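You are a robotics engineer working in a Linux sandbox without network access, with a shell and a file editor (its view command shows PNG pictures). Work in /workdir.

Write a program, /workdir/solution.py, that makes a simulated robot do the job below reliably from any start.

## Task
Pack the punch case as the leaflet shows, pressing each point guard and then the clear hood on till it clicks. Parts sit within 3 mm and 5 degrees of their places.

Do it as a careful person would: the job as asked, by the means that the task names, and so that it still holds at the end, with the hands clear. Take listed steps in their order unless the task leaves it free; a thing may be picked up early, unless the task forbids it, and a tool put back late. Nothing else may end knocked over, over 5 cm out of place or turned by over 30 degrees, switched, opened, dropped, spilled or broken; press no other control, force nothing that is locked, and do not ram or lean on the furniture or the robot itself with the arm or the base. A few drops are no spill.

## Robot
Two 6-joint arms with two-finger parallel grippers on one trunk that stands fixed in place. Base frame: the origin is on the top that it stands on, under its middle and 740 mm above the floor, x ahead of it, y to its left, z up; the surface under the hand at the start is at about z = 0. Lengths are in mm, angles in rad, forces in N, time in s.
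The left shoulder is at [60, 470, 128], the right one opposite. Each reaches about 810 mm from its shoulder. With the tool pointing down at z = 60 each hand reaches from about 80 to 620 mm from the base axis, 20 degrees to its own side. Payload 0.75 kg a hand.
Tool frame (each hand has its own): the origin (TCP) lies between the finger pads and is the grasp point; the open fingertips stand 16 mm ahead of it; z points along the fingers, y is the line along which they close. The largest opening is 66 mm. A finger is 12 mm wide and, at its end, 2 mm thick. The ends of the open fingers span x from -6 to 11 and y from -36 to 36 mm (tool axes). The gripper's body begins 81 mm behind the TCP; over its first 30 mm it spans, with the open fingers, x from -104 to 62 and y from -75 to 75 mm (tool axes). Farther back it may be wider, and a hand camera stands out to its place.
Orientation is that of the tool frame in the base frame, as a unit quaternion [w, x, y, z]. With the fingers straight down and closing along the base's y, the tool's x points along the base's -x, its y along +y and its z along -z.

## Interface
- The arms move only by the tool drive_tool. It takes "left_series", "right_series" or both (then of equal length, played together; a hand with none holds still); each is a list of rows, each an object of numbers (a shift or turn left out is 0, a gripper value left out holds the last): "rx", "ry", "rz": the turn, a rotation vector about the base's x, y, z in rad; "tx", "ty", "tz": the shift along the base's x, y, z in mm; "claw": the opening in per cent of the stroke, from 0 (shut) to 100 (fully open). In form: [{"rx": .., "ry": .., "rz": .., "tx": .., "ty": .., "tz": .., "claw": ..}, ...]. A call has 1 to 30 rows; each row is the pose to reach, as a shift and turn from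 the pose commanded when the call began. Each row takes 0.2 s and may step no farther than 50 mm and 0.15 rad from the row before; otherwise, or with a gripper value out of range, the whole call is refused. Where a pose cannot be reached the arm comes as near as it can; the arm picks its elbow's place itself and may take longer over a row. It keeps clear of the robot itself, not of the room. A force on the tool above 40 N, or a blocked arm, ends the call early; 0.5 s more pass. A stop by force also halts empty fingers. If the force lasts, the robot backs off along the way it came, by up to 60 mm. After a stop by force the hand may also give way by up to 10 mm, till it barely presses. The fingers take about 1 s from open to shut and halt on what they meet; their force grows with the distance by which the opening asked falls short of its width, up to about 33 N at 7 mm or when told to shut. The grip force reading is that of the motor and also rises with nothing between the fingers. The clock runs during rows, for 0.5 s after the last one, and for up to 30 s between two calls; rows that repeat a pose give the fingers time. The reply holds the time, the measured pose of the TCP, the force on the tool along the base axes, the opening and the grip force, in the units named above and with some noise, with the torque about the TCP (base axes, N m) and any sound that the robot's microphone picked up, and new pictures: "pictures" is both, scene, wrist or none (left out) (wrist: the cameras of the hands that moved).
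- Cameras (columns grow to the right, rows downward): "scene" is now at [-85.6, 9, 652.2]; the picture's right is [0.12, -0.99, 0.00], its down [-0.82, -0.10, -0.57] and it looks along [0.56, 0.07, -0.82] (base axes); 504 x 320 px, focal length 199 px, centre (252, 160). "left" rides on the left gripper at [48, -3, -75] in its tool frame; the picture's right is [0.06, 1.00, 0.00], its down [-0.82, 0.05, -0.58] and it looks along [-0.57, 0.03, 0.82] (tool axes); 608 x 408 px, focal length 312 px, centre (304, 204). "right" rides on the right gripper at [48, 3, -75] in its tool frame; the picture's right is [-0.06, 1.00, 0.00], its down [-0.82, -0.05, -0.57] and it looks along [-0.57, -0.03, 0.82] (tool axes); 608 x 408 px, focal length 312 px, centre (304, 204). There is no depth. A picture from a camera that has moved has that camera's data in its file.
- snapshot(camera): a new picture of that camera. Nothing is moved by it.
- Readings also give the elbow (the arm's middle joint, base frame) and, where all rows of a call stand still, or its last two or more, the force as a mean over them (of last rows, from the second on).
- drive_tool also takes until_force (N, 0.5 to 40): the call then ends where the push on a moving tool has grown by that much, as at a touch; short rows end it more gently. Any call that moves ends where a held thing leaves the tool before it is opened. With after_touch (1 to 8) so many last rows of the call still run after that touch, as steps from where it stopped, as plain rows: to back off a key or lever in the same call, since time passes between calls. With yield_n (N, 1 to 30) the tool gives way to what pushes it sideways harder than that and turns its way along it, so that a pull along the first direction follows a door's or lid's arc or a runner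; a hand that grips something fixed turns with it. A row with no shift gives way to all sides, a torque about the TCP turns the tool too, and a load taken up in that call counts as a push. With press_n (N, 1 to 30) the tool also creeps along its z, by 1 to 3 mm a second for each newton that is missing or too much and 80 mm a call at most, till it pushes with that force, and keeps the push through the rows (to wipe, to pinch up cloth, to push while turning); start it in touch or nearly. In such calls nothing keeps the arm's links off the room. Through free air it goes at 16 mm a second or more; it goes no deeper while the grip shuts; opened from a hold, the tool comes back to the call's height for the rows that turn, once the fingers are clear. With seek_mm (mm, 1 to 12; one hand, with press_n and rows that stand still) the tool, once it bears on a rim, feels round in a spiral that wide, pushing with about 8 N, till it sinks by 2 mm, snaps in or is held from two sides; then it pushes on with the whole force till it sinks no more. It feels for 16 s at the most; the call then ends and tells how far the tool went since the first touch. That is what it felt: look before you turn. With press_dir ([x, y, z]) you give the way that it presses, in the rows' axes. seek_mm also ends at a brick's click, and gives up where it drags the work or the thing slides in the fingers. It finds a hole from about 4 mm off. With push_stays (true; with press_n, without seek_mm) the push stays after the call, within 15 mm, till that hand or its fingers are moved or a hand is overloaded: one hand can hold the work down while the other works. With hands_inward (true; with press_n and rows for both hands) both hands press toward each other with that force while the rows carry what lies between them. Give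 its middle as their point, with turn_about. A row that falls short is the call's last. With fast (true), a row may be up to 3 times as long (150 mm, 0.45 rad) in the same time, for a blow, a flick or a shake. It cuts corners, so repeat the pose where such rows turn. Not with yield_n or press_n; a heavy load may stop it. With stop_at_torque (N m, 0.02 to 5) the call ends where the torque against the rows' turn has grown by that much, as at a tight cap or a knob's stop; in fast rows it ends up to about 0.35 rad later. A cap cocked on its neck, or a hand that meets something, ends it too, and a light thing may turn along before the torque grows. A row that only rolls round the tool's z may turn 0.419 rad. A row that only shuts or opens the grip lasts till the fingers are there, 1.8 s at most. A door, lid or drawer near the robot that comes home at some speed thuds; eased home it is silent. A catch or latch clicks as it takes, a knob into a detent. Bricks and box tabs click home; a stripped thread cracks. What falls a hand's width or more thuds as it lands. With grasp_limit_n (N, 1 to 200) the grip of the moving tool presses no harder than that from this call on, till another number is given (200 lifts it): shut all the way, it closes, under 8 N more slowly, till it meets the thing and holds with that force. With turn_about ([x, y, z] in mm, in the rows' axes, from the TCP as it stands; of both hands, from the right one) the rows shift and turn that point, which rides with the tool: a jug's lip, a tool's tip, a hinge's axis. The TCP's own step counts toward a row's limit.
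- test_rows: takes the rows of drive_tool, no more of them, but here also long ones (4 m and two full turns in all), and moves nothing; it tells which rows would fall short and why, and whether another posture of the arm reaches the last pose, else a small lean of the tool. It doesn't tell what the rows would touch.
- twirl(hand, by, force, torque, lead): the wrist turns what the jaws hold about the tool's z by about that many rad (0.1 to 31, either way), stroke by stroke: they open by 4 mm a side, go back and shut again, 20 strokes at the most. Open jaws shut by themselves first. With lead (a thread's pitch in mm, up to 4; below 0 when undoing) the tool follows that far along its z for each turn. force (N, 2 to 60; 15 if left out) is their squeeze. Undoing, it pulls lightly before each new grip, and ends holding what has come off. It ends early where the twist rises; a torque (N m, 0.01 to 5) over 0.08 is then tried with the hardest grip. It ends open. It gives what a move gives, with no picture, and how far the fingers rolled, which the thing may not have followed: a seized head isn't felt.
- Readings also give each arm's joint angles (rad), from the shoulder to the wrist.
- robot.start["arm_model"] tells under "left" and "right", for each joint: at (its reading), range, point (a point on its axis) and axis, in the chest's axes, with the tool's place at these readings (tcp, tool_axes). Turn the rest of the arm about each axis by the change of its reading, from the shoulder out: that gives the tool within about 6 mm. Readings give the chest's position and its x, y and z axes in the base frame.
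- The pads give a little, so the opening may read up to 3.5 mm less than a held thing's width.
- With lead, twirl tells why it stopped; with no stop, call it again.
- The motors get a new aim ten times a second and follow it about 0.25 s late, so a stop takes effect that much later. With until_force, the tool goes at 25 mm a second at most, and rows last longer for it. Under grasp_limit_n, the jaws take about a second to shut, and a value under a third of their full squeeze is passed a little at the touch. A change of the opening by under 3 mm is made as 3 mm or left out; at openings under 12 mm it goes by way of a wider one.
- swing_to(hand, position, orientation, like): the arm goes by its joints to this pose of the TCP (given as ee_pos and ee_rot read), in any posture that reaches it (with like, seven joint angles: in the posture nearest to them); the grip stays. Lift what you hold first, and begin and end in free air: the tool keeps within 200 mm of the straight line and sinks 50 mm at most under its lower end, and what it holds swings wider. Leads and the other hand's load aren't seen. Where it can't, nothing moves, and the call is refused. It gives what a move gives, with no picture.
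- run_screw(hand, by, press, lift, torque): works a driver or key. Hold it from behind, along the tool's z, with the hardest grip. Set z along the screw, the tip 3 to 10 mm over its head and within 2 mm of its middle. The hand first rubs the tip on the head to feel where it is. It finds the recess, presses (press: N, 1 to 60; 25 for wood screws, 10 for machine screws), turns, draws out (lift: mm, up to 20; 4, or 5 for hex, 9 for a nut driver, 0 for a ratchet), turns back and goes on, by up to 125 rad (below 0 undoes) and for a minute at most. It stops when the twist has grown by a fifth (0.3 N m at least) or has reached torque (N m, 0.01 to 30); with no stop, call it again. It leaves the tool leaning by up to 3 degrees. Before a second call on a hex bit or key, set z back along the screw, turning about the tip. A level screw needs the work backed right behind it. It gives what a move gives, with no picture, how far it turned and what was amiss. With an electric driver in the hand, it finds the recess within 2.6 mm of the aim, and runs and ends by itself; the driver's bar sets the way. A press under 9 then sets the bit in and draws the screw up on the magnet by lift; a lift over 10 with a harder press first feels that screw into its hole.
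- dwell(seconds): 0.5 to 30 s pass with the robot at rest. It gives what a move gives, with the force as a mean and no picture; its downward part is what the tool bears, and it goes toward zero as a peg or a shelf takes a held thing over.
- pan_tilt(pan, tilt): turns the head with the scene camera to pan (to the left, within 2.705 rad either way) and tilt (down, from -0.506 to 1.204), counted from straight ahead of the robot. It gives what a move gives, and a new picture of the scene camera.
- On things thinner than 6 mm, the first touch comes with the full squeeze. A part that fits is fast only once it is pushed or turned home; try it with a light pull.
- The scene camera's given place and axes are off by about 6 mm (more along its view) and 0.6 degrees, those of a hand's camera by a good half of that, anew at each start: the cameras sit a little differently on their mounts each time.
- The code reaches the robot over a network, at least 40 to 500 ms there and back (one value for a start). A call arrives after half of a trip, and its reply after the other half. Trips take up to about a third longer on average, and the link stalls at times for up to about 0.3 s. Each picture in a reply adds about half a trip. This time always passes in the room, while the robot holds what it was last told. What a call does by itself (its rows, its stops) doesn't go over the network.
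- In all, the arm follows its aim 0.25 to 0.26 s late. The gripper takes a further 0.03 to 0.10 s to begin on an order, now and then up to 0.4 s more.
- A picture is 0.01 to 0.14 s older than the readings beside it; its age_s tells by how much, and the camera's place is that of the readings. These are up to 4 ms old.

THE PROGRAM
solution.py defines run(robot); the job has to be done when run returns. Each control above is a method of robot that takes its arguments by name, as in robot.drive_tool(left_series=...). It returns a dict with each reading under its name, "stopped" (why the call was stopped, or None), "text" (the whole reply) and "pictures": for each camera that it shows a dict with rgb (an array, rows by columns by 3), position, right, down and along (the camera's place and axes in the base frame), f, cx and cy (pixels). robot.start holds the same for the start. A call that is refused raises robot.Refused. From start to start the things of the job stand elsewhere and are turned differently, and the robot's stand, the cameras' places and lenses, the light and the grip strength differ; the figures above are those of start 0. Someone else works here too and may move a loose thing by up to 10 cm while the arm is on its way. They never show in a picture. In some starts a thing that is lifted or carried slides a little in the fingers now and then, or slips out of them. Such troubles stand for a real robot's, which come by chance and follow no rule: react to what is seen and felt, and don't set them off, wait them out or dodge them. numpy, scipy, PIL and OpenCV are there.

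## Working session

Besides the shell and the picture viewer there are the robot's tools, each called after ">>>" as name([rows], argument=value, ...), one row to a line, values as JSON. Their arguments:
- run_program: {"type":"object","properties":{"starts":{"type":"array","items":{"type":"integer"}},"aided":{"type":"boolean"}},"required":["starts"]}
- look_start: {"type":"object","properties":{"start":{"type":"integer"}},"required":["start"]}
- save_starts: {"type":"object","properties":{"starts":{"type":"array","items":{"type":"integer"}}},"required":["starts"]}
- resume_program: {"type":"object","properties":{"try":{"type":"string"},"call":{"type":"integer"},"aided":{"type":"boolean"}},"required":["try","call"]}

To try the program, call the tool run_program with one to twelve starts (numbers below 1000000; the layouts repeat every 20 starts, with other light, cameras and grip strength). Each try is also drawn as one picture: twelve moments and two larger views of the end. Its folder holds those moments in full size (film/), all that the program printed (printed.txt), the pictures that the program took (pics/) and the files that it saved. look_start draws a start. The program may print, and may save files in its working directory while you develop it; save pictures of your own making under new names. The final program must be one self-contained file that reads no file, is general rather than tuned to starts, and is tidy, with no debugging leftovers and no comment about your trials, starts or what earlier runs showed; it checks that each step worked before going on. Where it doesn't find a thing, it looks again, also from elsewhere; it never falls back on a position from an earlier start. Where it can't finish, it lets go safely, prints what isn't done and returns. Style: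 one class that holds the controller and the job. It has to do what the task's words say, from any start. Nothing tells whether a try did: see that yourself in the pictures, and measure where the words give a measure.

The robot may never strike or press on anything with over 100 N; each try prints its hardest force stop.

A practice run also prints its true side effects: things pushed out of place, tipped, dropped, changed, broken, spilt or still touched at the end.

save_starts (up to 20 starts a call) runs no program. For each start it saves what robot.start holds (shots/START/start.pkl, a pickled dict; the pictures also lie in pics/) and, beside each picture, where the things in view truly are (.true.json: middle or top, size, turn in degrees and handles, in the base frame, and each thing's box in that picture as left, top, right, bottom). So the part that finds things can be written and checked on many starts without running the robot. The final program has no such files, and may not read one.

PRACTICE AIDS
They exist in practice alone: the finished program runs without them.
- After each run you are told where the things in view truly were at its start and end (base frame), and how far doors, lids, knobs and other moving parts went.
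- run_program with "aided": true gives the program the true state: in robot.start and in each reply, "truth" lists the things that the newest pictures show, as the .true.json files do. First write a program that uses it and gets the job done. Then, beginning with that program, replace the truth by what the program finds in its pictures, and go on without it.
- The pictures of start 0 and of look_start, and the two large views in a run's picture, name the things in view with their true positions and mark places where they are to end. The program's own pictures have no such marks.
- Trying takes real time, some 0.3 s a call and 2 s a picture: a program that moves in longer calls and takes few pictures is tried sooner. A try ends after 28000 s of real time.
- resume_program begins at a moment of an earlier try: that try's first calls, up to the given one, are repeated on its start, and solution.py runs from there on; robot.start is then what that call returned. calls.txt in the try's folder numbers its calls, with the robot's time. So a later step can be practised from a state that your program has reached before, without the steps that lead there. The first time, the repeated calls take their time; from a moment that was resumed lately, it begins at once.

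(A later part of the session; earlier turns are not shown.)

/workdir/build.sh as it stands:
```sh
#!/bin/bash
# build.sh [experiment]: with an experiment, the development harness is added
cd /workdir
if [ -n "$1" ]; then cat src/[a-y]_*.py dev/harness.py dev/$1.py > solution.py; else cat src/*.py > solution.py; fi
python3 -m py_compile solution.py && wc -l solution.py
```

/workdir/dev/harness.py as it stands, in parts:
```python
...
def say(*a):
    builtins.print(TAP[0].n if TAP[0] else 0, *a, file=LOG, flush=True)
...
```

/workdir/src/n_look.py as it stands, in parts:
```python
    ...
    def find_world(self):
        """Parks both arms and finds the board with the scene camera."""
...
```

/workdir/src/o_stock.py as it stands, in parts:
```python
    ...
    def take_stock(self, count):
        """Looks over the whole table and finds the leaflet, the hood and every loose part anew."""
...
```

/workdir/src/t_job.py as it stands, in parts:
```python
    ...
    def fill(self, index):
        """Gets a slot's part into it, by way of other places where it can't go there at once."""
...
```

```bash
cd /workdir && cat src/p_hands.py src/t_job.py dev/harness.py dev/x_guard.py
```

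```text
    # ------------------------------------------------------------ taking and putting

    def choices(self, thing, pose, *without):
        """For both arms and every hold, how well the hand can have the thing at this pose."""
        solids = self.scenery(thing, *without)
        return [stances(arm, pose, holds, solids) for arm in self.arms for holds in holds_of(thing.kind)]

    def free_spots(self, reach, count, *without):
        """Places on the board or the table that are level within the reach and have much room."""
        spots = np.stack(grid(np.arange(-210, 121, 10.0), np.arange(-350, 351, 10.0), [0.0]), -1)
        heights = ground(spots[:, None] + reach * heading(np.arange(8) * np.pi / 4))
        spots[:, 2] = heights.max(1)
        others = [solid for solid in self.scenery(*without) if not any(solid is floor for floor in FLOORS)]
        room = np.min([gap_to(solid, spots + height * UP) for solid in others for height in (8, 70)], 0)
        worth = np.minimum(room, reach + 55) - 0.04 * norm(spots[:, :2]) + 0.5 * spots[:, 2]
        able, chosen = (np.ptp(heights, axis=1) == 0) & (room > reach + 8), []
        while able.any() and len(chosen) < count:
            chosen.append(spots[able][worth[able].argmax()])
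            able &= norm(spots - chosen[-1]) > 110
        return chosen

    def resting_places(self, part):
        """Free places where the part may be stood or laid down."""
        kind = part.kind
        ways = [(np.eye(3), kind.half)] + [(rot_z(k * np.pi / 4) @ rot_y(np.pi / 2), kind.radius) for k in range(8)]
        return [Bag(centre=spot + height * UP, axes=axes) for spot in self.free_spots(kind.half + 14, 5, part)
                for axes, height in ways]

    def plan(self, part, goal):
        """The next move for a part: to its goal, or else to a place from which it is better taken."""
        here = self.choices(part, part)
        there = self.choices(part, Bag(centre=goal.centre + goal.steps[-1] * UP, axes=goal.axes))
        best = best_move(here, there)
        if best:
            best.to = goal
        if (best and best.worth > 14) or max(some.worth.max() for some in here) == -np.inf:
            return best
        for place in self.resting_places(part):
            between = self.choices(part, place)
            first, second = best_move(here, between), best_move(between, there)
            if first:
                both = (first.worth, second.worth if second else -60)
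                first.to, first.worth = place, 0.7 * min(both) + 0.3 * max(both) - 12 + 4 * place.axes[2, 2]
                best = first if not best or first.worth > best.worth else best
        return best

    def hover(self, arm, tcp, axes, **options):
        """Travels to a pose of the tool; the other arm leaves first if it is close to there."""
        goal, other = joints_for(arm, tcp, axes), self.other(arm)
        if joint_room(goal) < -0.08:
            raise Stuck("out of reach")
        if self.room(arm, goal, solids=arm_solids(true_arm(other, other.q), STROKE))[0] < 35:
            self.park(other)
        self.travel(arm, goal, **options)

    def take(self, thing, move):
        """Grips the thing and lifts it."""
        arm, hold, planned = move.arm, move.hold, thing.axes @ rot_z(move.take_roll)
        pads = hold.centre + thing.kind.grip_at * hold.axes[:, 2]

        def grasp():
            axes = thing.axes @ rot_z(move.take_roll) if thing.kind is HOOD else align(planned[:, 2], thing.axes[:, 2]) @ planned
            return tool_for(thing.centre, axes, hold.centre, hold.axes)

        tcp, axes = grasp()
        rise = max(top_of(thing) + 26 - tcp[2], 28)
        self.hover(arm, tcp + rise * way_out(axes), axes, opening=hold.width + 24, pictures="wrist")
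        view = self.view_from(arm)
        if not self.still_there(thing, [view]):
            raise Lost(f"the {thing.kind.name} is not where it was")
        fit_pose(thing, thing.views + [view], rest_spread(thing), (1.5, 1), self.scenery(thing))
        tcp, axes = grasp()
        self.slide(arm, tcp + 0.7 * rise * way_out(axes), axes, opening=hold.width + GAPE)
        self.settle(arm, tcp + 0.7 * rise * way_out(axes), axes, pads, 1.5, 3, 2 * DEG)
        self.slide(arm, tcp + 3 * way_out(axes), axes)
        self.settle(arm, tcp, axes, pads, 0.8, 0.7, 1.2 * DEG if thing.kind is HOOD else 2 * DEG)
        self.grip(arm, 0)
        self.grip(arm, 0)
        if not -4.5 < arm.opening - hold.width < 2:
            raise Lost(f"the fingers did not close on the {thing.kind.name}")
        now = true_arm(arm, arm.q)
        squared = np.array([0, 1, 0] if abs(hold.axes[1, 2]) > 0.5 else [1, 0, 1])
        arm.held, arm.hold = thing, Bag(centre=(thing.centre - now.tcp) @ now.axes * [1, 0, 1], width=hold.width,
                                        axes=align(hold.axes[:, 2], thing.axes[:, 2] @ now.axes * squared) @ hold.axes)
        self.slide(arm, now.tcp + 40 * UP, now.axes, pictures="wrist")
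        self.glance(arm)

    def see_hold(self, arm, views):
        """Measures how the thing sits in the fingers, from pictures taken in the present pose."""
        thing, now = self.in_hand(arm), true_arm(arm, arm.q)
        kind, pivot = thing.kind, now.tcp + now.axes @ [PAD_MIDDLE, 0, 10]
        open_views = [Bag(**{**vars(view), "clear": arm.lens.clear}) if view.arm is arm and kind is not HOOD else view
                      for view in views]

        def score(centres, axes):
            edges = evidence(kind, centres, axes, open_views)[0]
            return edges / 100 if kind is HOOD else edges / 32 + cover(kind, centres, axes, open_views)

        def fitted(centre, axes, slack):
            spread = spread_of([0.7, 2 * slack, 0.7], [0.7 * slack, 0.5, 0.7 * slack], now.axes)
            return fit_pose(Bag(**{**vars(thing), "centre": centre, "axes": axes}), views, spread,
                            (3, 2, 1.5, 1)[slack == 1:], self.scenery(thing))

        swings = np.arange(-40, 41, 5) * (0.4 if kind is HOOD else 1) * DEG
        dx, dz, swing = grid(np.arange(-14, 14.1, 2), np.arange(-10, 26.1, 2), swings)
        swings = turn(swing[:, None] * now.axes[:, 1])
        centres = pivot + apply(swings, thing.centre - pivot + np.c_[dx, 0 * dx, dz] @ now.axes.T)
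        k = (score(centres, swings @ thing.axes) - 0.004 * np.hypot(dx, dz) - 0.1 * np.abs(swing)).argmax()
        poses = [fitted(thing.centre, thing.axes, 1), fitted(thing.centre, thing.axes, 3),
                 fitted(centres[k], swings[k] @ thing.axes, 3)]
        scores = score(np.array([pose.centre for pose in poses]), np.array([pose.axes for pose in poses]))
        scores += np.array([pose.support * pose.sought for pose in poses]) / (poses[0].sought + 20) - [0, 0.2, 0.35]
        best = poses[scores.argmax()]
        self.seen_hold = (poses, scores, thing.centre.copy(), thing.axes.copy())
        if len(views) > 1 or best is not poses[0]:
            arm.hold.centre, arm.hold.axes = (best.centre - now.tcp) @ now.axes, now.axes.T @ best.axes
        return best.support

    def glance(self, arm):
        """Checks the hold in the hand's picture of the last reply."""
        self.see_hold(arm, [self.view_from(arm)])

    def watch(self, arm):
        """Pictures of the held thing from its own hand and, from the side, from the other."""
        thing = self.in_hand(arm)
        own = unit(true_camera(arm, arm.q)[0] - thing.centre)

        def merit(eyes):
            way = unit(eyes - thing.centre)
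            return norm(cross(way, own)) ** 2 * norm(way[:, :2]) * 200 / norm(eyes - thing.centre)

        side = self.look_at([self.other(arm)], thing, (230, 340) if thing.kind is HOOD else (160, 300), merit, 26)
        return [self.picture(arm)] + ([side] if side else [])

    def dip(self, arm, q, depth):
        """The step of the shoulder, which moves most smoothly, that lowers the tool by the depth."""
        return np.eye(6)[1] * depth / -jacobian(arm.hand, q)[2, 1]

    def lower(self, arm, depth):
        self.follow(arm, np.linspace(arm.q, arm.q + self.dip(arm, arm.q, depth), int(abs(depth) / 2.5) + 2)[1:], free=False)

    def over(self, move, place, height):
        """The tool's pose that holds the thing at this height over a place."""
        hold, planned = move.arm.hold, place.axes @ rot_z(move.put_roll)
        if move.arm.held.kind is not HOOD:
            planned = planned @ move.hold.axes.T
            planned = align(planned @ hold.axes[:, 2], place.axes[:, 2]) @ planned @ hold.axes
        return tool_for(place.centre + height * UP, planned, hold.centre, hold.axes)

    def height(self, arm, place):
        return self.in_hand(arm).centre[2] - place.centre[2]

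    def sink(self, move, place, heights):
        """Lowers the held thing through these heights over the place, till something bears it."""
        for height in heights:
            self.slide(move.arm, *self.over(move, place, height), step=3, free=False)
            if self.height(move.arm, place) > height + 2.5:
                break

    def set_down(self, move, place):
        """Puts the held thing down on a level place."""
        arm, thing = move.arm, move.arm.held
        self.hover(arm, *self.over(move, place, 35))
        self.see_hold(arm, self.watch(arm))
        self.slide(arm, *self.over(move, place, 7))
        self.settle(arm, *self.over(move, place, 4), arm.hold.centre, 2, 1, 1.2 * DEG)
        self.lower(arm, self.height(arm, place) + 1.5)
        self.let_go(arm)

    def insert(self, move, slot):
        """Brings the held thing into its slot from above, as far as it goes freely."""
        arm, thing, under = move.arm, move.arm.held, self.packed.get(slot.on)
        place = Bag(centre=slot.centre.copy(), axes=slot.axes)
        self.hover(arm, *self.over(move, place, slot.free + 32), pictures="wrist")
        self.glance(arm)
        if slot.free > slot.entry:
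            self.see_hold(arm, self.watch(arm))
            self.settle(arm, *self.over(move, place, slot.free + 20), arm.hold.centre, 1.2, 3, 0.7 * DEG)
        self.slide(arm, *self.over(move, place, slot.entry + 7))
        for _ in range(5):
            views = self.watch(arm)
            self.see_hold(arm, views)
            if under:
                fit_pose(under, views, spread_of([1, 1, 1], [0.7, 0.7, 0.3]), (2, 1.5, 1), self.scenery(under))
                place.centre[:2] = (under.centre + under.kind.half * under.axes[:, 2])[:2]
            q = joints_for(arm, *self.over(move, place, slot.entry))
            above = true_arm(arm, q - self.dip(arm, q, 3))
            foot = arm.hold.centre - thing.kind.half * arm.hold.axes[:, 2]
            self.settle(arm, above.tcp, above.axes, foot, 0.35, 1.2, 0.35 * DEG if thing.kind is HOOD else 1 * DEG)
            self.lower(arm, self.height(arm, place) - slot.entry + 8)
            if self.height(arm, place) < slot.entry - 4:
                self.sink(move, place, slot.steps)
                return self.let_go(arm)
            self.lower(arm, -9)
        raise Stuck(f"the {thing.kind.name} does not go in")

    def let_go(self, arm):
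        """Opens the fingers a little and draws them up."""
        thing, now = self.in_hand(arm), true_arm(arm, arm.q)
        self.follow(arm, arm.q, free=False)
        self.grip(arm, arm.hold.width + GAPE)
        arm.held = None
        self.slide(arm, now.tcp + max(top_of(thing) + 30 - now.tcp[2], 30) * way_out(now.axes), now.axes)

    def press(self, point, clicks):
        """Presses on a point with shut fingertips, harder and harder, till there are more clicks than these."""
        arm = min(self.arms, key=lambda arm: norm(true_arm(arm, arm.q).shoulder - point))
        away = point - true_arm(arm, arm.q).shoulder
        for lean in np.arange(0, 25, 4) * DEG:
            axes = tool_axes(np.arctan2(away[1], away[0]), lean)
            tcp = point - axes @ FINGERTIP
            if joints_for(arm, tcp, axes)[2] > 1.15:
                break
        self.hover(arm, tcp + 28 * UP, axes, opening=2)
        self.slide(arm, tcp + 6 * UP, axes)
        self.settle(arm, tcp + 4 * UP, axes, FINGERTIP, 0.8, 1.5, 2 * DEG)
        self.lower(arm, true_arm(arm, arm.q).tcp[2] - tcp[2] + 1)
        touching, give = arm.aim, -self.slope(arm, FINGERTIP)[2] / STIFFNESS
        for force in (6, 11, 16, 21, 26, 31):
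            aim = touching + force * give
            going = self.drive([(arm, np.vstack([np.linspace(arm.aim, aim, 5)[1:], [aim] * 3]))])
            if self.clicks > clicks or not going:
                break
        self.drive([(arm, np.linspace(arm.aim, touching - self.dip(arm, arm.q, 3), 7)[1:])])
        self.slide(arm, tcp + 35 * UP, axes)
        return self.clicks > clicks

    # ------------------------------------------------------------ the job

    def next_part(self, kind):
        """The loose part of this kind that is best taken, looked at closely."""
        def ease(part):
            return max(-20, *(some.worth.max() for some in self.choices(part, part))) + 20 * part.support - 25 * part.failures

        looked = []
        while True:
            parts = [part for part in self.loose if part.kind is kind]
            doubtful = [part for part in self.loose if kind in PUNCHES and part.kind in PUNCHES
                        and not any(part is other for other in looked)]
            if not parts and not doubtful:
                raise Lost(f"no {kind.name} is to be seen")
            part = max(parts, key=ease) if parts else min(doubtful, key=lambda part: part.support)
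            self.inspect(part)
            looked.append(part)
            if part.kind is kind:
                return part

    def check(self, index):
        """Looks at a slot from two sides and books what it holds."""
        slot, views = SLOTS[index], []
        for _ in range(3):
            def merit(eyes):
                way = unit(eyes - slot.centre)
                fresh = np.min([np.full(len(eyes), 0.8)] + [angle(way, view.at - slot.centre) for view in views], 0)
                return norm(way[:, :2]) * (0.1 + fresh) * 200 / norm(eyes - slot.centre)

            views += filter(None, [self.look_at(self.arms, new_thing(slot.kind, slot.centre, slot.axes), (160, 260), merit)])
            self.packed.pop(index, None)
            self.find_in(index, views)
            if index in self.packed and len(views) > 1:
                return self.packed[index]
        raise Lost(f"the {slot.kind.name} is not in its place")

    def fill(self, index):
        """Gets a slot's part into it, by way of other places where it can't go there at once."""
        slot, clicks = SLOTS[index], self.clicks
        for _ in range(5):
            if index in self.packed:
                break
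            part = self.next_part(slot.kind)
            move = self.plan(part, slot)
            part.failures += 1
            if not move:
                raise Stuck("no way to take it")
            self.take(part, move)
            if move.to is slot:
                self.insert(move, slot)
                self.loose = [other for other in self.loose if other is not part]
                self.packed[index] = part
            else:
                self.set_down(move, move.to)
                part.failures -= 2
        thing = self.check(index)
        if slot.on is not None:
            if self.clicks == clicks and not self.press(thing.centre + thing.kind.half * thing.axes[:, 2], clicks):
                raise Stuck(f"the {slot.kind.name} does not click")
            self.check(index)

# ---- development harness
import sys, pickle, time, traceback, builtins
np.set_printoptions(precision=2, suppress=True, linewidth=170)
class Tap:
    def __init__(s, robot):
        s._r = robot; s.start = robot.start; s.Refused = robot.Refused; s.log = [('start', {}, robot.start)]; s.n = 0
    def __getattr__(s, name):
        def call(**k):
            t = time.time(); r = getattr(s._r, name)(**k); s.n += 1
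            e = {a: b for a, b in r.items() if a != 'pictures'}; e['_dt'] = time.time() - t
            if name == 'pan_tilt': e['pictures'] = r['pictures']
            s.log.append((name, {}, e))
            if r.get('stopped'): say('STOPPED', r['stopped'])
            for l in r.get('text', '').split('\n'):
                if l and not l.startswith(('left', 'right', 'clock', 'chest', 'head', 'stop', 'picture', 'truth')): say('TEXT', l[:160])
            return r
        return call
LOG = open('trace.txt', 'w'); TAP = [None]
def say(*a):
    builtins.print(TAP[0].n if TAP[0] else 0, *a, file=LOG, flush=True)
def slim(v):
    d = dict(vars(v)); d.pop('rgb', None); d.pop('clear', None); d.pop('shades', None); d['hand'] = d.pop('arm').hand; return Bag(**d)
class Dev(Packer):
    def __init__(s, robot):
        TAP[0] = Tap(robot); s.shots = []; s.marks = []
        super().__init__(TAP[0])
    def view_from(s, arm):
        v = super().view_from(arm); v.raw = s.reply['pictures'][arm.hand]['rgb']; v.n = s.robot.n
        v.fit = arm.fit.copy(); v.truth = s.reply.get('truth'); s.shots.append(v)
        at, ax = true_camera(arm, arm.q)
        say('view', len(s.shots) - 1, arm.hand, v.located, v.agreement, 'off %.2f deg' % np.degrees(norm(turn_of(v.axes @ ax.T))), v.at - at)
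        return v
    def dump(s):
        arms = [Bag(**{k: x for k, x in vars(a).items() if k not in ('sights',)}) for a in s.arms]
        pickle.dump(Bag(log=s.robot.log, shots=[slim(v) for v in s.shots], arms=arms, world=s.world, marks=s.marks), open('log.pkl', 'wb'))
def run(robot):
    p = Dev(robot); t = time.time(); c = time.process_time()
    try: experiment(p)
    except Exception: say(traceback.format_exc()); builtins.print(traceback.format_exc()[-150:])
    finally: p.dump(); say('real %.0f cpu %.0f' % (time.time() - t, time.process_time() - c))
def wrap(name, after=None):
    base = getattr(Packer, name)
    def f(s, *a, **k):
        r = base(s, *a, **k)
        if after: after(s, r, *a, **k)
        return r
    setattr(Dev, name, f)
def tilt(ax): return np.degrees(angle(ax[:, 2], UP))
def _hold(s, r, arm, views):
    poses, scores, c0, a0 = s.seen_hold; T = true_arm(arm, arm.q).axes; t = poses[scores.argmax()]
    say('hold n%d' % len(views), scores, 'd %s turn %s sup %.2f/%d' % (((t.centre - c0) @ T).round(1), np.degrees(turn_of(align(a0[:, 2], t.axes[:, 2])) @ T).round(1), t.support, t.sought), 'open', arm.opening)
    t = s.in_hand(arm); s.marks.append(('hold', [k for k, v in enumerate(s.shots) if any(v is w for w in views)], t.kind.name, t.centre.copy(), t.axes.copy()))
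wrap('see_hold', _hold)
def _settle(s, r, arm, tcp, axes, point=np.zeros(3), *a, **k):
    now = true_arm(arm, arm.q); say('settle %.2f' % r, tcp + axes @ point - now.tcp - now.axes @ point)
wrap('settle', _settle)
def _lower(s, r, arm, depth, **k):
    if not arm.held: return
    t = s.in_hand(arm); say('lower %.1f foot' % depth, t.centre - t.kind.half * t.axes[:, 2], 'tilt %.1f' % tilt(t.axes), 'F', s.reply[arm.hand + '_ft_force'])
wrap('lower', _lower)
wrap('tell_facing', lambda s, r, part, views: part.kind not in PUNCHES and say('facing', r, *s.facing_seen))
wrap('inspect', lambda s, r, part: say('inspected', part.kind.name, part.centre, part.axes[:, 2], '%.2f' % part.support))
wrap('grip', lambda s, r, arm, o, **k: o is not None and say('grip', o, '->', arm.opening, s.reply[arm.hand + '_grasp_force']))
def say_move(s, m, part, goal):
    say('MOVE', part.kind.name, m and '%s w%.0f lean %.0f wd %.0f %s' % (m.arm.hand, m.worth, np.degrees(np.arctan2(m.hold.axes[0, 2], -m.hold.axes[2, 2])), m.hold.width, 'direct' if m.to is goal else ('via', m.to.centre, m.to.axes[:, 2])))
wrap('plan', say_move)
def _sink(s, r, move, place, heights):
    t = s.in_hand(move.arm); say('sunk', t.centre - place.centre, 'tilt %.1f' % tilt(t.axes), s.reply[move.arm.hand + '_ft_force'])
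wrap('sink', _sink)
def _in(s, r, index, views):
    t = s.found_in; say('IN', index, index in s.packed, t.centre - SLOTS[index].centre, 'tilt %.1f sup %.2f/%d' % (tilt(t.axes), t.support, t.sought))
wrap('find_in', _in)
def _stock(s, r, count):
    for t in [s.leaflet, s.hood] + s.loose: say('stock', t and (t.kind.name + ' %s %s %.2f' % (t.centre.round(), t.axes[:, 2].round(1), t.support)))
wrap('take_stock', _stock)
def _drive(s, r, aims, *a, **k):
    s.robot.log[-1][2]['_aims'] = [a.aim.copy() for a in s.arms]
    if sys._getframe(2).f_code.co_name in ('press', 'sink') or sys._getframe(3).f_code.co_name == 'slide' and sys._getframe(4).f_code.co_name == 'sink':
        arm = aims[0][0]; now = true_arm(arm, arm.q); say('  tip', now.tcp + now.axes @ FINGERTIP, s.reply[arm.hand + '_ft_force'], 'lag', (1000 * (arm.aim - arm.q - droop(arm.hand, arm.q) - arm.sag)).round())
wrap('drive', _drive)
def experiment(p):
    p.find_world(); p.take_stock(8)
    h = p.hood
    if abs(h.axes[2, 2]) < .5:
        for way in (-1, 1):
            for along in (-60, 60):
                face = Bag(kind=CANISTER, centre=h.centre + way * 40 * h.axes[:, 2] + along * h.axes[:, 1], axes=h.axes @ rot_x(np.pi / 2))
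                p.hood = None; keep = FIXTURES[:]; FIXTURES.append(box(h.centre, HOOD.size * [1, 1, .6], h.axes))
                v = p.look_at(p.arms, face, (150, 230), lambda eyes: np.clip(way * unit(eyes - face.centre) @ h.axes[:, 2], 0, .8), 30)
                FIXTURES[:] = keep; p.hood = h
                p.marks.append(('hoodside', v and len(p.shots) - 1, way, h.centre.copy(), h.axes.copy()))
    for k in range(13):
        say('=== slot', k)
        p.fill(k)
```

```bash
cd /workdir && cat > dev/x_guard.py <<'EOF'
def experiment(p):
    p.find_world(); p.take_stock(8)
    for k in range(13):
        say('=== slot', k)
        p.fill(k)
EOF
./build.sh x_guard; cat truth.txt | head -60
```

```text
1930 solution.py
--- 0
   case foot              [290.0, 10.0, 27.0] [220.0, 58.0, 30.0] yaw -90.0 tilt 0 [12.0, 42.0] 
   clear case hood        [395.0, 10.0, 53.0] [213.0, 51.0, 81.0] yaw -90.0 tilt 0 [12.0, 93.0] 
   green point guard      [324.0, -263.0, 24.0] [20.0, 20.0, 23.0] yaw -16.0 tilt 0 [12.0, 35.0] 
   green point guard      [328.0, -179.0, 24.0] [20.0, 20.0, 23.0] yaw 23.0 tilt 0 [12.0, 35.0] 
   large order punch      [393.0, 242.0, 47.0] [20.0, 20.0, 70.0] yaw -75.0 tilt 0 [12.0, 82.0] 
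   large order punch      [407.0, 166.0, 47.0] [20.0, 20.0, 70.0] yaw 115.0 tilt 0 [12.0, 82.0] 
   medium order punch     [264.0, 263.0, 48.0] [17.0, 17.0, 70.0] yaw -90.0 tilt 0 [13.0, 83.0] 
   medium order punch     [316.0, 167.0, 48.0] [17.0, 17.0, 70.0] yaw -90.0 tilt 0 [13.0, 83.0] 
   punch case board       [310.0, 10.0, 11.0] [580.0, 260.0, 22.0] yaw -90.0 tilt 0 [0.0, 22.0] 
   punch case leaflet     [575.0, 10.0, 133.0] [420.0, 193.0, 265.0] yaw -90.0 tilt 0 [0.0, 265.0] 
   red point guard        [154.0, -38.0, 7.0] [14.0, 14.0, 23.0] yaw 150.0 tilt 90 [-1.0, 15.0] 
   silica gel canister    [463.0, -103.0, 20.0] [22.0, 22.0, 48.0] yaw -157.0 tilt 61 [-2.0, 43.0] 
   small order punch      [264.0, 167.0, 48.0] [14.0, 14.0, 70.0] yaw -90.0 tilt 0 [13.0, 83.0] 
   small order punch      [316.0, 215.0, 48.0] [14.0, 14.0, 70.0] yaw -90.0 tilt 0 [13.0, 83.0] 
   yellow point guard     [162.0, -142.0, 8.0] [17.0, 17.0, 23.0] yaw -9.0 tilt 90 [0.0, 17.0] 
   yellow point guard     [398.0, -166.0, 20.0] [17.0, 17.0, 23.0] yaw -96.0 tilt 90 [12.0, 29.0] 
--- 1
   case foot              [190.0, 10.0, 27.0] [220.0, 58.0, 30.0] yaw -90.0 tilt 0 [12.0, 42.0] 
   clear case hood        [295.0, 10.0, 53.0] [213.0, 51.0, 81.0] yaw -90.0 tilt 0 [12.0, 93.0] 
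   green point guard      [249.0, -272.0, 24.0] [20.0, 20.0, 23.0] yaw 18.0 tilt 0 [12.0, 35.0] 
   green point guard      [286.0, -125.0, 24.0] [20.0, 20.0, 23.0] yaw 107.0 tilt 0 [12.0, 35.0] 
   large order punch      [231.0, 292.0, 47.0] [20.0, 20.0, 70.0] yaw -93.0 tilt 0 [12.0, 82.0] 
   large order punch      [338.0, 183.0, 47.0] [20.0, 20.0, 70.0] yaw -39.0 tilt 0 [12.0, 82.0] 
   medium order punch     [164.0, 263.0, 48.0] [17.0, 17.0, 70.0] yaw -90.0 tilt 0 [13.0, 83.0] 
   medium order punch     [216.0, 167.0, 48.0] [17.0, 17.0, 70.0] yaw -90.0 tilt 0 [13.0, 83.0] 
   punch case leaflet     [468.0, -7.0, 133.0] [420.0, 193.0, 265.0] yaw -90.0 tilt 0 [0.0, 265.0] 
   red point guard        [93.0, -342.0, 7.0] [14.0, 14.0, 23.0] yaw -101.0 tilt 90 [-2.0, 16.0] 
   red point guard        [129.0, 138.0, 19.0] [14.0, 14.0, 23.0] yaw 15.0 tilt 90 [12.0, 26.0] 
   silica gel canister    [335.0, -147.0, 36.0] [22.0, 22.0, 48.0] yaw -65.0 tilt 0 [12.0, 60.0] 
   small order punch      [164.0, 167.0, 48.0] [14.0, 14.0, 70.0] yaw -90.0 tilt 0 [13.0, 83.0] 
   small order punch      [216.0, 215.0, 48.0] [14.0, 14.0, 70.0] yaw -90.0 tilt 0 [13.0, 83.0] 
   yellow point guard     [99.0, -210.0, 20.0] [17.0, 17.0, 23.0] yaw 152.0 tilt 90 [12.0, 29.0] 
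   yellow point guard     [217.0, -164.0, 20.0] [17.0, 17.0, 23.0] yaw 17.0 tilt 90 [12.0, 29.0] 
--- 2
   case foot              [290.0, 10.0, 27.0] [220.0, 58.0, 30.0] yaw -90.0 tilt 0 [12.0, 42.0] 
   clear case hood        [395.0, 10.0, 53.0] [213.0, 51.0, 81.0] yaw -90.0 tilt 0 [12.0, 93.0] 
   green point guard      [344.0, -61.0, 24.0] [20.0, 20.0, 23.0] yaw -105.0 tilt 0 [12.0, 35.0] 
   green point guard      [362.0, -255.0, 24.0] [20.0, 20.0, 23.0] yaw -56.0 tilt 0 [12.0, 35.0] 
   large order punch      [375.0, 285.0, 47.0] [20.0, 20.0, 70.0] yaw -121.0 tilt 0 [12.0, 82.0] 
   large order punch      [406.0, 221.0, 47.0] [20.0, 20.0, 70.0] yaw 109.0 tilt 0 [12.0, 82.0] 
   medium order punch     [264.0, 263.0, 48.0] [17.0, 17.0, 70.0] yaw -90.0 tilt 0 [13.0, 83.0] 
   medium order punch     [316.0, 167.0, 48.0] [17.0, 17.0, 70.0] yaw -90.0 tilt 0 [13.0, 83.0] 
   punch case board       [310.0, 10.0, 11.0] [580.0, 260.0, 22.0] yaw -90.0 tilt 0 [0.0, 22.0] 
   red point guard        [195.0, -177.0, 19.0] [14.0, 14.0, 23.0] yaw -167.0 tilt 90 [12.0, 26.0] 
   red point guard        [252.0, -297.0, 7.0] [14.0, 14.0, 23.0] yaw -55.0 tilt 90 [-3.0, 16.0] 
   silica gel canister    [429.0, -177.0, 36.0] [22.0, 22.0, 48.0] yaw 142.0 tilt 0 [12.0, 60.0] 
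   small order punch      [264.0, 167.0, 48.0] [14.0, 14.0, 70.0] yaw -90.0 tilt 0 [13.0, 83.0] 
   small order punch      [316.0, 215.0, 48.0] [14.0, 14.0, 70.0] yaw -90.0 tilt 0 [13.0, 83.0] 
   yellow point guard     [207.0, 73.0, 20.0] [17.0, 17.0, 23.0] yaw -78.0 tilt 90 [12.0, 29.0] 
   yellow point guard     [357.0, -201.0, 20.0] [17.0, 17.0, 23.0] yaw 136.0 tilt 90 [12.0, 29.0] 
--- 3
   case foot              [290.0, 60.0, 27.0] [220.0, 58.0, 30.0] yaw -90.0 tilt 0 [12.0, 42.0] 
   clear case hood        [395.0, 60.0, 53.0] [213.0, 51.0, 81.0] yaw -90.0 tilt 0 [12.0, 93.0] 
   green point guard      [412.0, -247.0, 10.0] [20.0, 20.0, 23.0] yaw 1.0 tilt 90 [-1.0, 21.0] 
   green point guard      [431.0, -132.0, 24.0] [20.0, 20.0, 23.0] yaw 48.0 tilt 0 [12.0, 35.0] 
   large order punch      [358.0, 331.0, 47.0] [20.0, 20.0, 70.0] yaw 100.0 tilt 0 [12.0, 82.0] 
   large order punch      [375.0, 214.0, 47.0] [20.0, 20.0, 70.0] yaw -51.0 tilt 0 [12.0, 82.0] 
   medium order punch     [264.0, 313.0, 48.0] [17.0, 17.0, 70.0] yaw -90.0 tilt 0 [13.0, 83.0] 
   medium order punch     [316.0, 217.0, 48.0] [17.0, 17.0, 70.0] yaw -90.0 tilt 0 [13.0, 83.0] 
```

>>> run_program(starts=[0,1,9,11,15])

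```text
start 0: the program ran to its end; ended at 1018 s after 289 calls; force stops 0; side effects: none; picture: runs/015_start0/film.png
truly, at the start (base frame, mm): small order punch middle [264.0, 167.0, 48.0], turned -90.0 degrees; small order punch middle [316.0, 215.0, 48.0], turned -90.0 degrees; medium order punch middle [264.0, 263.0, 48.0], turned -90.0 degrees; medium order punch middle [316.0, 167.0, 48.0], turned -90.0 degrees; large order punch middle [407.0, 166.0, 47.0], turned 115.0 degrees; large order punch middle [393.0, 242.0, 47.0], turned -75.0 degrees; silica gel canister middle [463.0, -103.0, 20.0], turned -157.0 degrees; red point guard middle [154.0, -38.0, 7.0], turned 150.0 degrees; yellow point guard middle [162.0, -142.0, 8.0], turned -9.0 degrees; yellow point guard middle [398.0, -166.0, 20.0], turned -96.0 degrees; green point guard middle [324.0, -263.0, 24.0], turned -16.0 degrees; green point guard middle [328.0, -179.0, 24.0], turned 23.0 degrees; clear case hood middle [395.0, 10.0, 53.0], turned -90.0 degrees; case foot middle [290.0, 10.0, 27.0], turned -90.0 degrees; punch case board middle [310.0, 10.0, 11.0], turned -90.0 degrees; punch case leaflet middle [575.0, 10.0, 133.0], turned -90.0 degrees
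truly, at the end (base frame, mm): small order punch middle [290.0, 97.0, 55.0], turned -73.0 degrees; small order punch middle [290.0, 68.0, 55.0], turned -81.0 degrees; medium order punch middle [290.0, 10.0, 55.0], turned -111.0 degrees; medium order punch middle [289.0, 39.0, 55.0], turned -100.0 degrees; large order punch middle [290.0, -19.0, 55.0], turned 101.0 degrees; large order punch middle [290.0, -48.0, 55.0], turned -110.0 degrees; silica gel canister middle [463.0, -103.0, 20.0], turned -157.0 degrees; red point guard middle [290.0, 97.0, 83.0], turned 172.0 degrees; red point guard middle [154.0, -38.0, 7.0], turned 150.0 degrees; yellow point guard middle [162.0, -142.0, 8.0], turned -9.0 degrees; yellow point guard middle [396.0, -166.0, 20.0], turned -152.0 degrees; green point guard middle [324.0, -263.0, 24.0], turned -16.0 degrees; green point guard middle [328.0, -179.0, 24.0], turned 23.0 degrees; clear case hood middle [395.0, 10.0, 53.0], turned -90.0 degrees; case foot middle [290.0, 10.0, 27.0], turned -90.0 degrees; punch case board middle [310.0, 10.0, 11.0], turned -90.0 degrees
~~^^^
  File "solution.py", line 1843, in fill
    raise Stuck(f"the {slot.kind.name} does not click")
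<run_path>.Stuck: the red guard does not click

start 1: the program ran to its end; ended at 407 s after 106 calls; force stops 0; side effects: case punch2 is still touched; picture: runs/015_start1/film.png
truly, at the start (base frame, mm): small order punch middle [164.0, 167.0, 48.0], turned -90.0 degrees; small order punch middle [216.0, 215.0, 48.0], turned -90.0 degrees; medium order punch middle [164.0, 263.0, 48.0], turned -90.0 degrees; medium order punch middle [216.0, 167.0, 48.0], turned -90.0 degrees; large order punch middle [338.0, 183.0, 47.0], turned -39.0 degrees; large order punch middle [231.0, 292.0, 47.0], turned -93.0 degrees; silica gel canister middle [335.0, -147.0, 36.0], turned -65.0 degrees; red point guard middle [129.0, 138.0, 19.0], turned 15.0 degrees; red point guard middle [93.0, -342.0, 7.0], turned -101.0 degrees; yellow point guard middle [99.0, -210.0, 20.0], turned 152.0 degrees; yellow point guard middle [217.0, -164.0, 20.0], turned 17.0 degrees; green point guard middle [249.0, -272.0, 24.0], turned 18.0 degrees; green point guard middle [286.0, -125.0, 24.0], turned 107.0 degrees; clear case hood middle [295.0, 10.0, 53.0], turned -90.0 degrees; punch case leaflet middle [468.0, -7.0, 133.0], turned -90.0 degrees; case foot middle [190.0, 10.0, 27.0], turned -90.0 degrees
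truly, at the end (base frame, mm): small order punch middle [190.0, 97.0, 55.0], turned -128.0 degrees; small order punch middle [190.0, 65.0, 83.0], turned -105.0 degrees; medium order punch middle [164.0, 263.0, 48.0], turned -90.0 degrees; medium order punch middle [216.0, 167.0, 48.0], turned -90.0 degrees; large order punch middle [338.0, 183.0, 47.0], turned -39.0 degrees; large order punch middle [231.0, 292.0, 47.0], turned -93.0 degrees; silica gel canister middle [335.0, -147.0, 36.0], turned -65.0 degrees; red point guard middle [129.0, 139.0, 19.0], turned 104.0 degrees; red point guard middle [93.0, -342.0, 7.0], turned -101.0 degrees; yellow point guard middle [98.0, -212.0, 20.0], turned -123.0 degrees; yellow point guard middle [216.0, -163.0, 20.0], turned 106.0 degrees; green point guard middle [249.0, -272.0, 24.0], turned 18.0 degrees; green point guard middle [286.0, -125.0, 24.0], turned 107.0 degrees; clear case hood middle [295.0, 10.0, 53.0], turned -90.0 degrees; case foot middle [190.0, 10.0, 27.0], turned -90.0 degrees; punch case board middle [210.0, 10.0, 11.0], turned -90.0 degrees

  File "solution.py", line 1752, in insert
    raise Stuck(f"the {thing.kind.name} does not go in")
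<run_path>.Stuck: the small punch does not go in

start 9: the program ran to its end; ended at 953 s after 262 calls; force stops 0; side effects: none; picture: runs/015_start9/film.png
truly, at the start (base frame, mm): small order punch middle [164.0, 167.0, 48.0], turned -90.0 degrees; small order punch middle [216.0, 215.0, 48.0], turned -90.0 degrees; medium order punch middle [164.0, 263.0, 48.0], turned -90.0 degrees; medium order punch middle [216.0, 167.0, 48.0], turned -90.0 degrees; large order punch middle [164.0, 215.0, 48.0], turned -90.0 degrees; large order punch middle [223.0, 292.0, 47.0], turned 135.0 degrees; silica gel canister middle [192.0, -202.0, 36.0], turned -122.0 degrees; red point guard middle [108.0, -155.0, 19.0], turned 75.0 degrees; red point guard middle [84.0, 38.0, 19.0], turned 85.0 degrees; yellow point guard middle [136.0, -19.0, 20.0], turned 7.0 degrees; yellow point guard middle [370.0, -125.0, 13.0], turned 23.0 degrees; green point guard middle [158.0, -148.0, 24.0], turned -15.0 degrees; green point guard middle [254.0, -125.0, 24.0], turned 70.0 degrees; clear case hood middle [279.0, 88.0, 38.0], turned -92.0 degrees; punch case leaflet middle [475.0, 10.0, 133.0], turned -90.0 degrees; case foot middle [190.0, 10.0, 27.0], turned -90.0 degrees
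truly, at the end (base frame, mm): small order punch middle [190.0, 97.0, 55.0], turned -81.0 degrees; small order punch middle [190.0, 68.0, 55.0], turned 113.0 degrees; medium order punch middle [190.0, 10.0, 55.0], turned -87.0 degrees; medium order punch middle [190.0, 39.0, 55.0], turned 11.0 degrees; large order punch middle [190.0, -48.0, 55.0], turned -105.0 degrees; large order punch middle [190.0, -19.0, 55.0], turned 110.0 degrees; silica gel canister middle [192.0, -202.0, 36.0], turned -122.0 degrees; red point guard middle [190.0, 97.0, 83.0], turned -70.0 degrees; red point guard middle [84.0, 38.0, 19.0], turned 85.0 degrees; yellow point guard middle [136.0, -19.0, 20.0], turned 7.0 degrees; yellow point guard middle [370.0, -125.0, 13.0], turned 23.0 degrees; green point guard middle [158.0, -148.0, 24.0], turned -15.0 degrees; green point guard middle [254.0, -125.0, 24.0], turned 70.0 degrees; clear case hood middle [279.0, 88.0, 38.0], turned -92.0 degrees; case foot middle [190.0, 10.0, 27.0], turned -90.0 degrees; punch case board middle [210.0, 10.0, 11.0], turned -90.0 degrees
~~^^^
  File "solution.py", line 1843, in fill
    raise Stuck(f"the {slot.kind.name} does not click")
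<run_path>.Stuck: the red guard does not click

start 11: the program ran to its end; ended at 699 s after 221 calls; force stops 0; side effects: case punch6 is still touched; picture: runs/015_start11/film.png
truly, at the start (base frame, mm): small order punch middle [264.0, 167.0, 48.0], turned -90.0 degrees; small order punch middle [316.0, 215.0, 48.0], turned -90.0 degrees; medium order punch middle [264.0, 263.0, 48.0], turned -90.0 degrees; medium order punch middle [316.0, 167.0, 48.0], turned -90.0 degrees; large order punch middle [439.0, 178.0, 47.0], turned -80.0 degrees; large order punch middle [267.0, 351.0, 10.0], turned -180.0 degrees; silica gel canister middle [424.0, -129.0, 36.0], turned -143.0 degrees; red point guard middle [207.0, 77.0, 19.0], turned 168.0 degrees; red point guard middle [157.0, -267.0, 7.0], turned -148.0 degrees; yellow point guard middle [235.0, -41.0, 20.0], turned 161.0 degrees; yellow point guard middle [400.0, -19.0, 20.0], turned -139.0 degrees; green point guard middle [456.0, -282.0, 10.0], turned -113.0 degrees; green point guard middle [306.0, -200.0, 24.0], turned -178.0 degrees; clear case hood middle [377.0, 117.0, 38.0], turned -91.0 degrees; case foot middle [290.0, 10.0, 27.0], turned -90.0 degrees; punch case board middle [310.0, 10.0, 11.0], turned -90.0 degrees
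truly, at the end (base frame, mm): small order punch middle [290.0, 98.0, 55.0], turned -107.0 degrees; small order punch middle [290.0, 69.0, 55.0], turned -140.0 degrees; medium order punch middle [290.0, 40.0, 55.0], turned -111.0 degrees; medium order punch middle [290.0, 11.0, 55.0], turned -160.0 degrees; large order punch middle [439.0, 178.0, 47.0], turned -80.0 degrees; large order punch middle [289.0, -22.0, 81.0], turned -66.0 degrees; silica gel canister middle [424.0, -129.0, 36.0], turned -143.0 degrees; red point guard middle [206.0, 77.0, 19.0], turned 159.0 degrees; red point guard middle [157.0, -267.0, 7.0], turned -148.0 degrees; yellow point guard middle [234.0, -39.0, 20.0], turned 138.0 degrees; yellow point guard middle [398.0, -19.0, 20.0], turned -159.0 degrees; clear case hood middle [377.0, 117.0, 38.0], turned -91.0 degrees; case foot middle [290.0, 10.0, 27.0], turned -90.0 degrees; punch case board middle [310.0, 10.0, 11.0], turned -90.0 degrees; punch case leaflet middle [575.0, 10.0, 133.0], turned -90.0 degrees

  File "solution.py", line 1752, in insert
    raise Stuck(f"the {thing.kind.name} does not go in")
<run_path>.Stuck: the large punch does not go in

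start 15: the program ran to its end; ended at 994 s after 306 calls; force stops 0; side effects: none; picture: runs/015_start15/film.png
truly, at the start (base frame, mm): small order punch middle [314.0, 167.0, 48.0], turned -90.0 degrees; small order punch middle [366.0, 215.0, 48.0], turned -90.0 degrees; medium order punch middle [314.0, 263.0, 48.0], turned -90.0 degrees; medium order punch middle [366.0, 167.0, 48.0], turned -90.0 degrees; large order punch middle [314.0, 215.0, 48.0], turned -90.0 degrees; large order punch middle [402.0, 250.0, 47.0], turned 21.0 degrees; silica gel canister middle [501.0, -199.0, 24.0], turned -68.0 degrees; red point guard middle [289.0, 72.0, 19.0], turned 115.0 degrees; red point guard middle [233.0, -276.0, 19.0], turned 107.0 degrees; yellow point guard middle [266.0, 34.0, 20.0], turned 132.0 degrees; yellow point guard middle [461.0, -208.0, 20.0], turned 134.0 degrees; green point guard middle [406.0, -321.0, 12.0], turned 147.0 degrees; green point guard middle [391.0, -172.0, 24.0], turned -172.0 degrees; clear case hood middle [462.0, -49.0, 38.0], turned 80.0 degrees; case foot middle [340.0, 10.0, 27.0], turned -90.0 degrees; punch case board middle [360.0, 10.0, 11.0], turned -90.0 degrees
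truly, at the end (base frame, mm): small order punch middle [340.0, 68.0, 55.0], turned -56.0 degrees; small order punch middle [340.0, 97.0, 55.0], turned -39.0 degrees; medium order punch middle [340.0, 10.0, 55.0], turned -106.0 degrees; medium order punch middle [340.0, 39.0, 55.0], turned -107.0 degrees; large order punch middle [340.0, -48.0, 55.0], turned -82.0 degrees; large order punch middle [340.0, -19.0, 55.0], turned -16.0 degrees; silica gel canister middle [501.0, -199.0, 24.0], turned -68.0 degrees; red point guard middle [289.0, 73.0, 19.0], turned 98.0 degrees; red point guard middle [340.0, 97.0, 83.0], turned -103.0 degrees; yellow point guard middle [264.0, 35.0, 20.0], turned 147.0 degrees; yellow point guard middle [461.0, -206.0, 20.0], turned 100.0 degrees; green point guard middle [406.0, -321.0, 12.0], turned 147.0 degrees; green point guard middle [391.0, -172.0, 24.0], turned -172.0 degrees; clear case hood middle [462.0, -49.0, 38.0], turned 80.0 degrees; case foot middle [340.0, 10.0, 27.0], turned -90.0 degrees; punch case board middle [360.0, 10.0, 11.0], turned -90.0 degrees
~~^^^
  File "solution.py", line 1843, in fill
    raise Stuck(f"the {slot.kind.name} does not click")
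<run_path>.Stuck: the red guard does not click
```

```bash
cd /workdir; tail -60 runs/015_start0/trace.txt | grep -v ' view ' | cut -c1-170; echo; tail -45 runs/015_start9/trace.txt | grep -v ' view ' | cut -c1-170
```

```text
224 hold n2 [3.04 2.83 2.66] d [-0.1  0.1 -0.1] turn [ 0.1 -0.4 -0. ] sup 0.73/72 open 18.9
228 settle 1.28 [-0.45 -0.04 -0.61]
229 lower 11.6 foot [ -0.01 -57.14  33.31] tilt 0.9 F [-0.1, 0.8, -1.8]
230   tip [  0.99 -59.81  49.85] [5.6, -13.7, 0.8] lag [-0. -7. -2.  3.  6. -6.]
231   tip [  0.66 -59.76  48.98] [-2.9, 7.9, -3.3] lag [-1. -1.  2.  2. -2. -6.]
231 sunk [ 0.07 -0.01  4.78] tilt 0.1 [-2.9, 7.9, -3.3]
233 grip 31.0 -> 30.9 0.1
236 IN 5 True [ 0.18 -0.13 -0.29] tilt 0.1 sup 0.79/30
237 IN 5 True [ 0.41 -0.04 -0.29] tilt 0.2 sup 0.73/59
237 === slot 6
238 facing True [0.13 0.  ] [3.8 0. ]
238 inspected red guard [-99.03  78.29  19.28] [-0.64 -0.77  0.  ] 0.77
238 MOVE red guard left w26 lean -49 wd 14 direct
242 settle 0.82 [ 0.26  1.2  -0.15]
250 settle 1.48 [-1.05  0.37 -1.03]
251 grip 0 -> 12.7 32.5
252 grip 0 -> 12.7 32.8
253 hold n1 [2.06 1.86 1.71] d [0.2 0.  0.2] turn [-0.   0.1  0. ] sup 0.75/14 open 12.7
255 hold n1 [1.39 1.19 1.03] d [-0.1  0.   0. ] turn [-0.   0.1  0. ] sup 0.71/14 open 12.7
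258 hold n2 [2.58 2.38 2.23] d [ 0.2 -0.  -0.7] turn [ 0.   0.2 -0. ] sup 0.81/33 open 12.7
266 settle 1.14 [-0.06 -0.33  1.37]
267 lower 9.6 foot [ 0.07 87.64 80.61] tilt 1.1 F [-0.1, -2.5, -3.4]
268   tip [ 3.1  85.57 85.71] [-0.4, -0.5, -2.1] lag [-0. -1. -1.  2. -1.  2.]
269   tip [ 3.73 84.62 81.41] [1.2, -13.0, 0.0] lag [-2. -4.  2. 10. -4. -4.]
269 sunk [ 0.59 -0.82  2.16] tilt 0.5 [1.2, -13.0, 0.0]
271 grip 25.0 -> 24.8 0.0
274 IN 6 True [ 0.29 -0.14  1.98] tilt 0.1 sup 0.79/32
276 IN 6 True [0.36 0.01 2.02] tilt 0.1 sup 0.81/64
280 settle 0.49 [-0.37  0.13  0.23]
282   tip [ 0.89 87.17 95.48] [-1.1, 2.7, 1.2] lag [ 0. 13.  8.  2. -1.  1.]
283   tip [ 0.69 87.23 95.13] [3.8, -7.2, 12.7] lag [ 0. 21. 13.  1. -2.  1.]
284   tip [ 0.66 87.38 95.02] [-0.4, 1.6, 12.1] lag [ 0. 29. 19.  2. -2.  1.]
285 TEXT heard: snap
285   tip [ 0.43 87.75 93.7 ] [0.6, -0.8, 16.3] lag [ 1. 36. 23.  0. -2.  2.]
286   tip [ 0.37 87.81 93.57] [3.8, -6.0, 23.4] lag [ 1. 45. 28.  0. -1.  2.]
287   tip [ 0.23 88.02 93.48] [0.4, -2.4, 26.1] lag [ 1. 55. 31. -0.  1.  2.]
288   tip [-0.01 88.56 94.43] [-4.4, 8.6, -6.6] lag [ 0. -2. -6.  0.  0. -0.]
289 Traceback (most recent call last):
  File "solution.py", line 1883, in run
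    try: experiment(p)
         ~~~~~~~~~~^^^
  File "solution.py", line 1930, in experiment
    p.fill(k)
    ~~~~~~^^^
  File "solution.py", line 1843, in fill
    raise Stuck(f"the {slot.kind.name} does not click")
<run_path>.Stuck: the red guard does not click

289 real 559 cpu 102

212 inspected red guard [ -81.17 -165.39   19.17] [-0.97  0.24  0.  ] 0.83
212 MOVE red guard right w24 lean -49 wd 14 direct
215 settle 0.43 [-0.64  0.13  0.3 ]
224 settle 1.69 [-0.34 -0.12 -1.18]
225 grip 0 -> 13.0 33.4
226 grip 0 -> 13.0 32.9
227 hold n1 [2.07 1.9  1.76] d [-0.1 -0.   0.2] turn [-0.   0.2  0. ] sup 0.60/16 open 12.8
230 hold n1 [1.33 1.12 0.97] d [-0.4  0.1 -0.1] turn [-0.  -0.2  0. ] sup 0.67/16 open 12.8
234 hold n2 [2.45 2.23 2.08] d [-0.2  0.1 -0.6] turn [-0.  -0.2  0. ] sup 0.77/34 open 12.8
238 settle 1.30 [-0.43  0.16 -0.04]
239 lower 11.1 foot [-0.25 86.3  81.8 ] tilt 1.0 F [-0.7, 0.3, -1.1]
240   tip [ 0.24 90.24 88.35] [4.1, 8.0, 1.1] lag [ 2.  1.  5.  6. -5. -4.]
241   tip [-0.54 90.19 80.86] [3.7, 11.2, 0.2] lag [ 3. -3.  5. -2. -8.  3.]
241 sunk [0.3  0.41 1.83] tilt 0.2 [3.7, 11.2, 0.2]
243 grip 25.0 -> 24.8 0.1
247 IN 6 True [ 0.27 -0.06  1.96] tilt 0.1 sup 0.79/32
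249 IN 6 True [-0.23  0.18  1.93] tilt 0.3 sup 0.85/64
253 settle 0.12 [ 0.   -0.09 -0.18]
255   tip [-0.67 87.39 94.56] [2.0, -5.6, 8.7] lag [-0. 10.  8. -2. -1.  0.]
256   tip [-0.3  87.65 94.42] [0.8, -1.8, 9.2] lag [-0. 17. 13. -0. -2. -0.]
257 TEXT heard: snap
257   tip [-0.57 88.18 93.52] [2.4, -7.5, 16.6] lag [ 0. 24. 16. -2. -1.  0.]
258   tip [-0.56 88.1  93.41] [4.5, -10.1, 22.1] lag [-0. 32. 21. -2.  0.  0.]
259   tip [-0.35 88.28 93.23] [2.5, -7.1, 25.6] lag [-0. 40. 26. -1.  1.  1.]
260   tip [-0.33 88.25 93.14] [4.7, -12.9, 31.9] lag [-0. 48. 31. -2.  2.  1.]
261   tip [-0.89 88.62 93.96] [-1.8, 6.9, -5.6] lag [-1. -3. -7.  1.  4. -0.]
262 Traceback (most recent call last):
  File "solution.py", line 1883, in run
    try: experiment(p)
         ~~~~~~~~~~^^^
  File "solution.py", line 1930, in experiment
    p.fill(k)
    ~~~~~~^^^
  File "solution.py", line 1843, in fill
    raise Stuck(f"the {slot.kind.name} does not click")
<run_path>.Stuck: the red guard does not click

262 real 549 cpu 112
```

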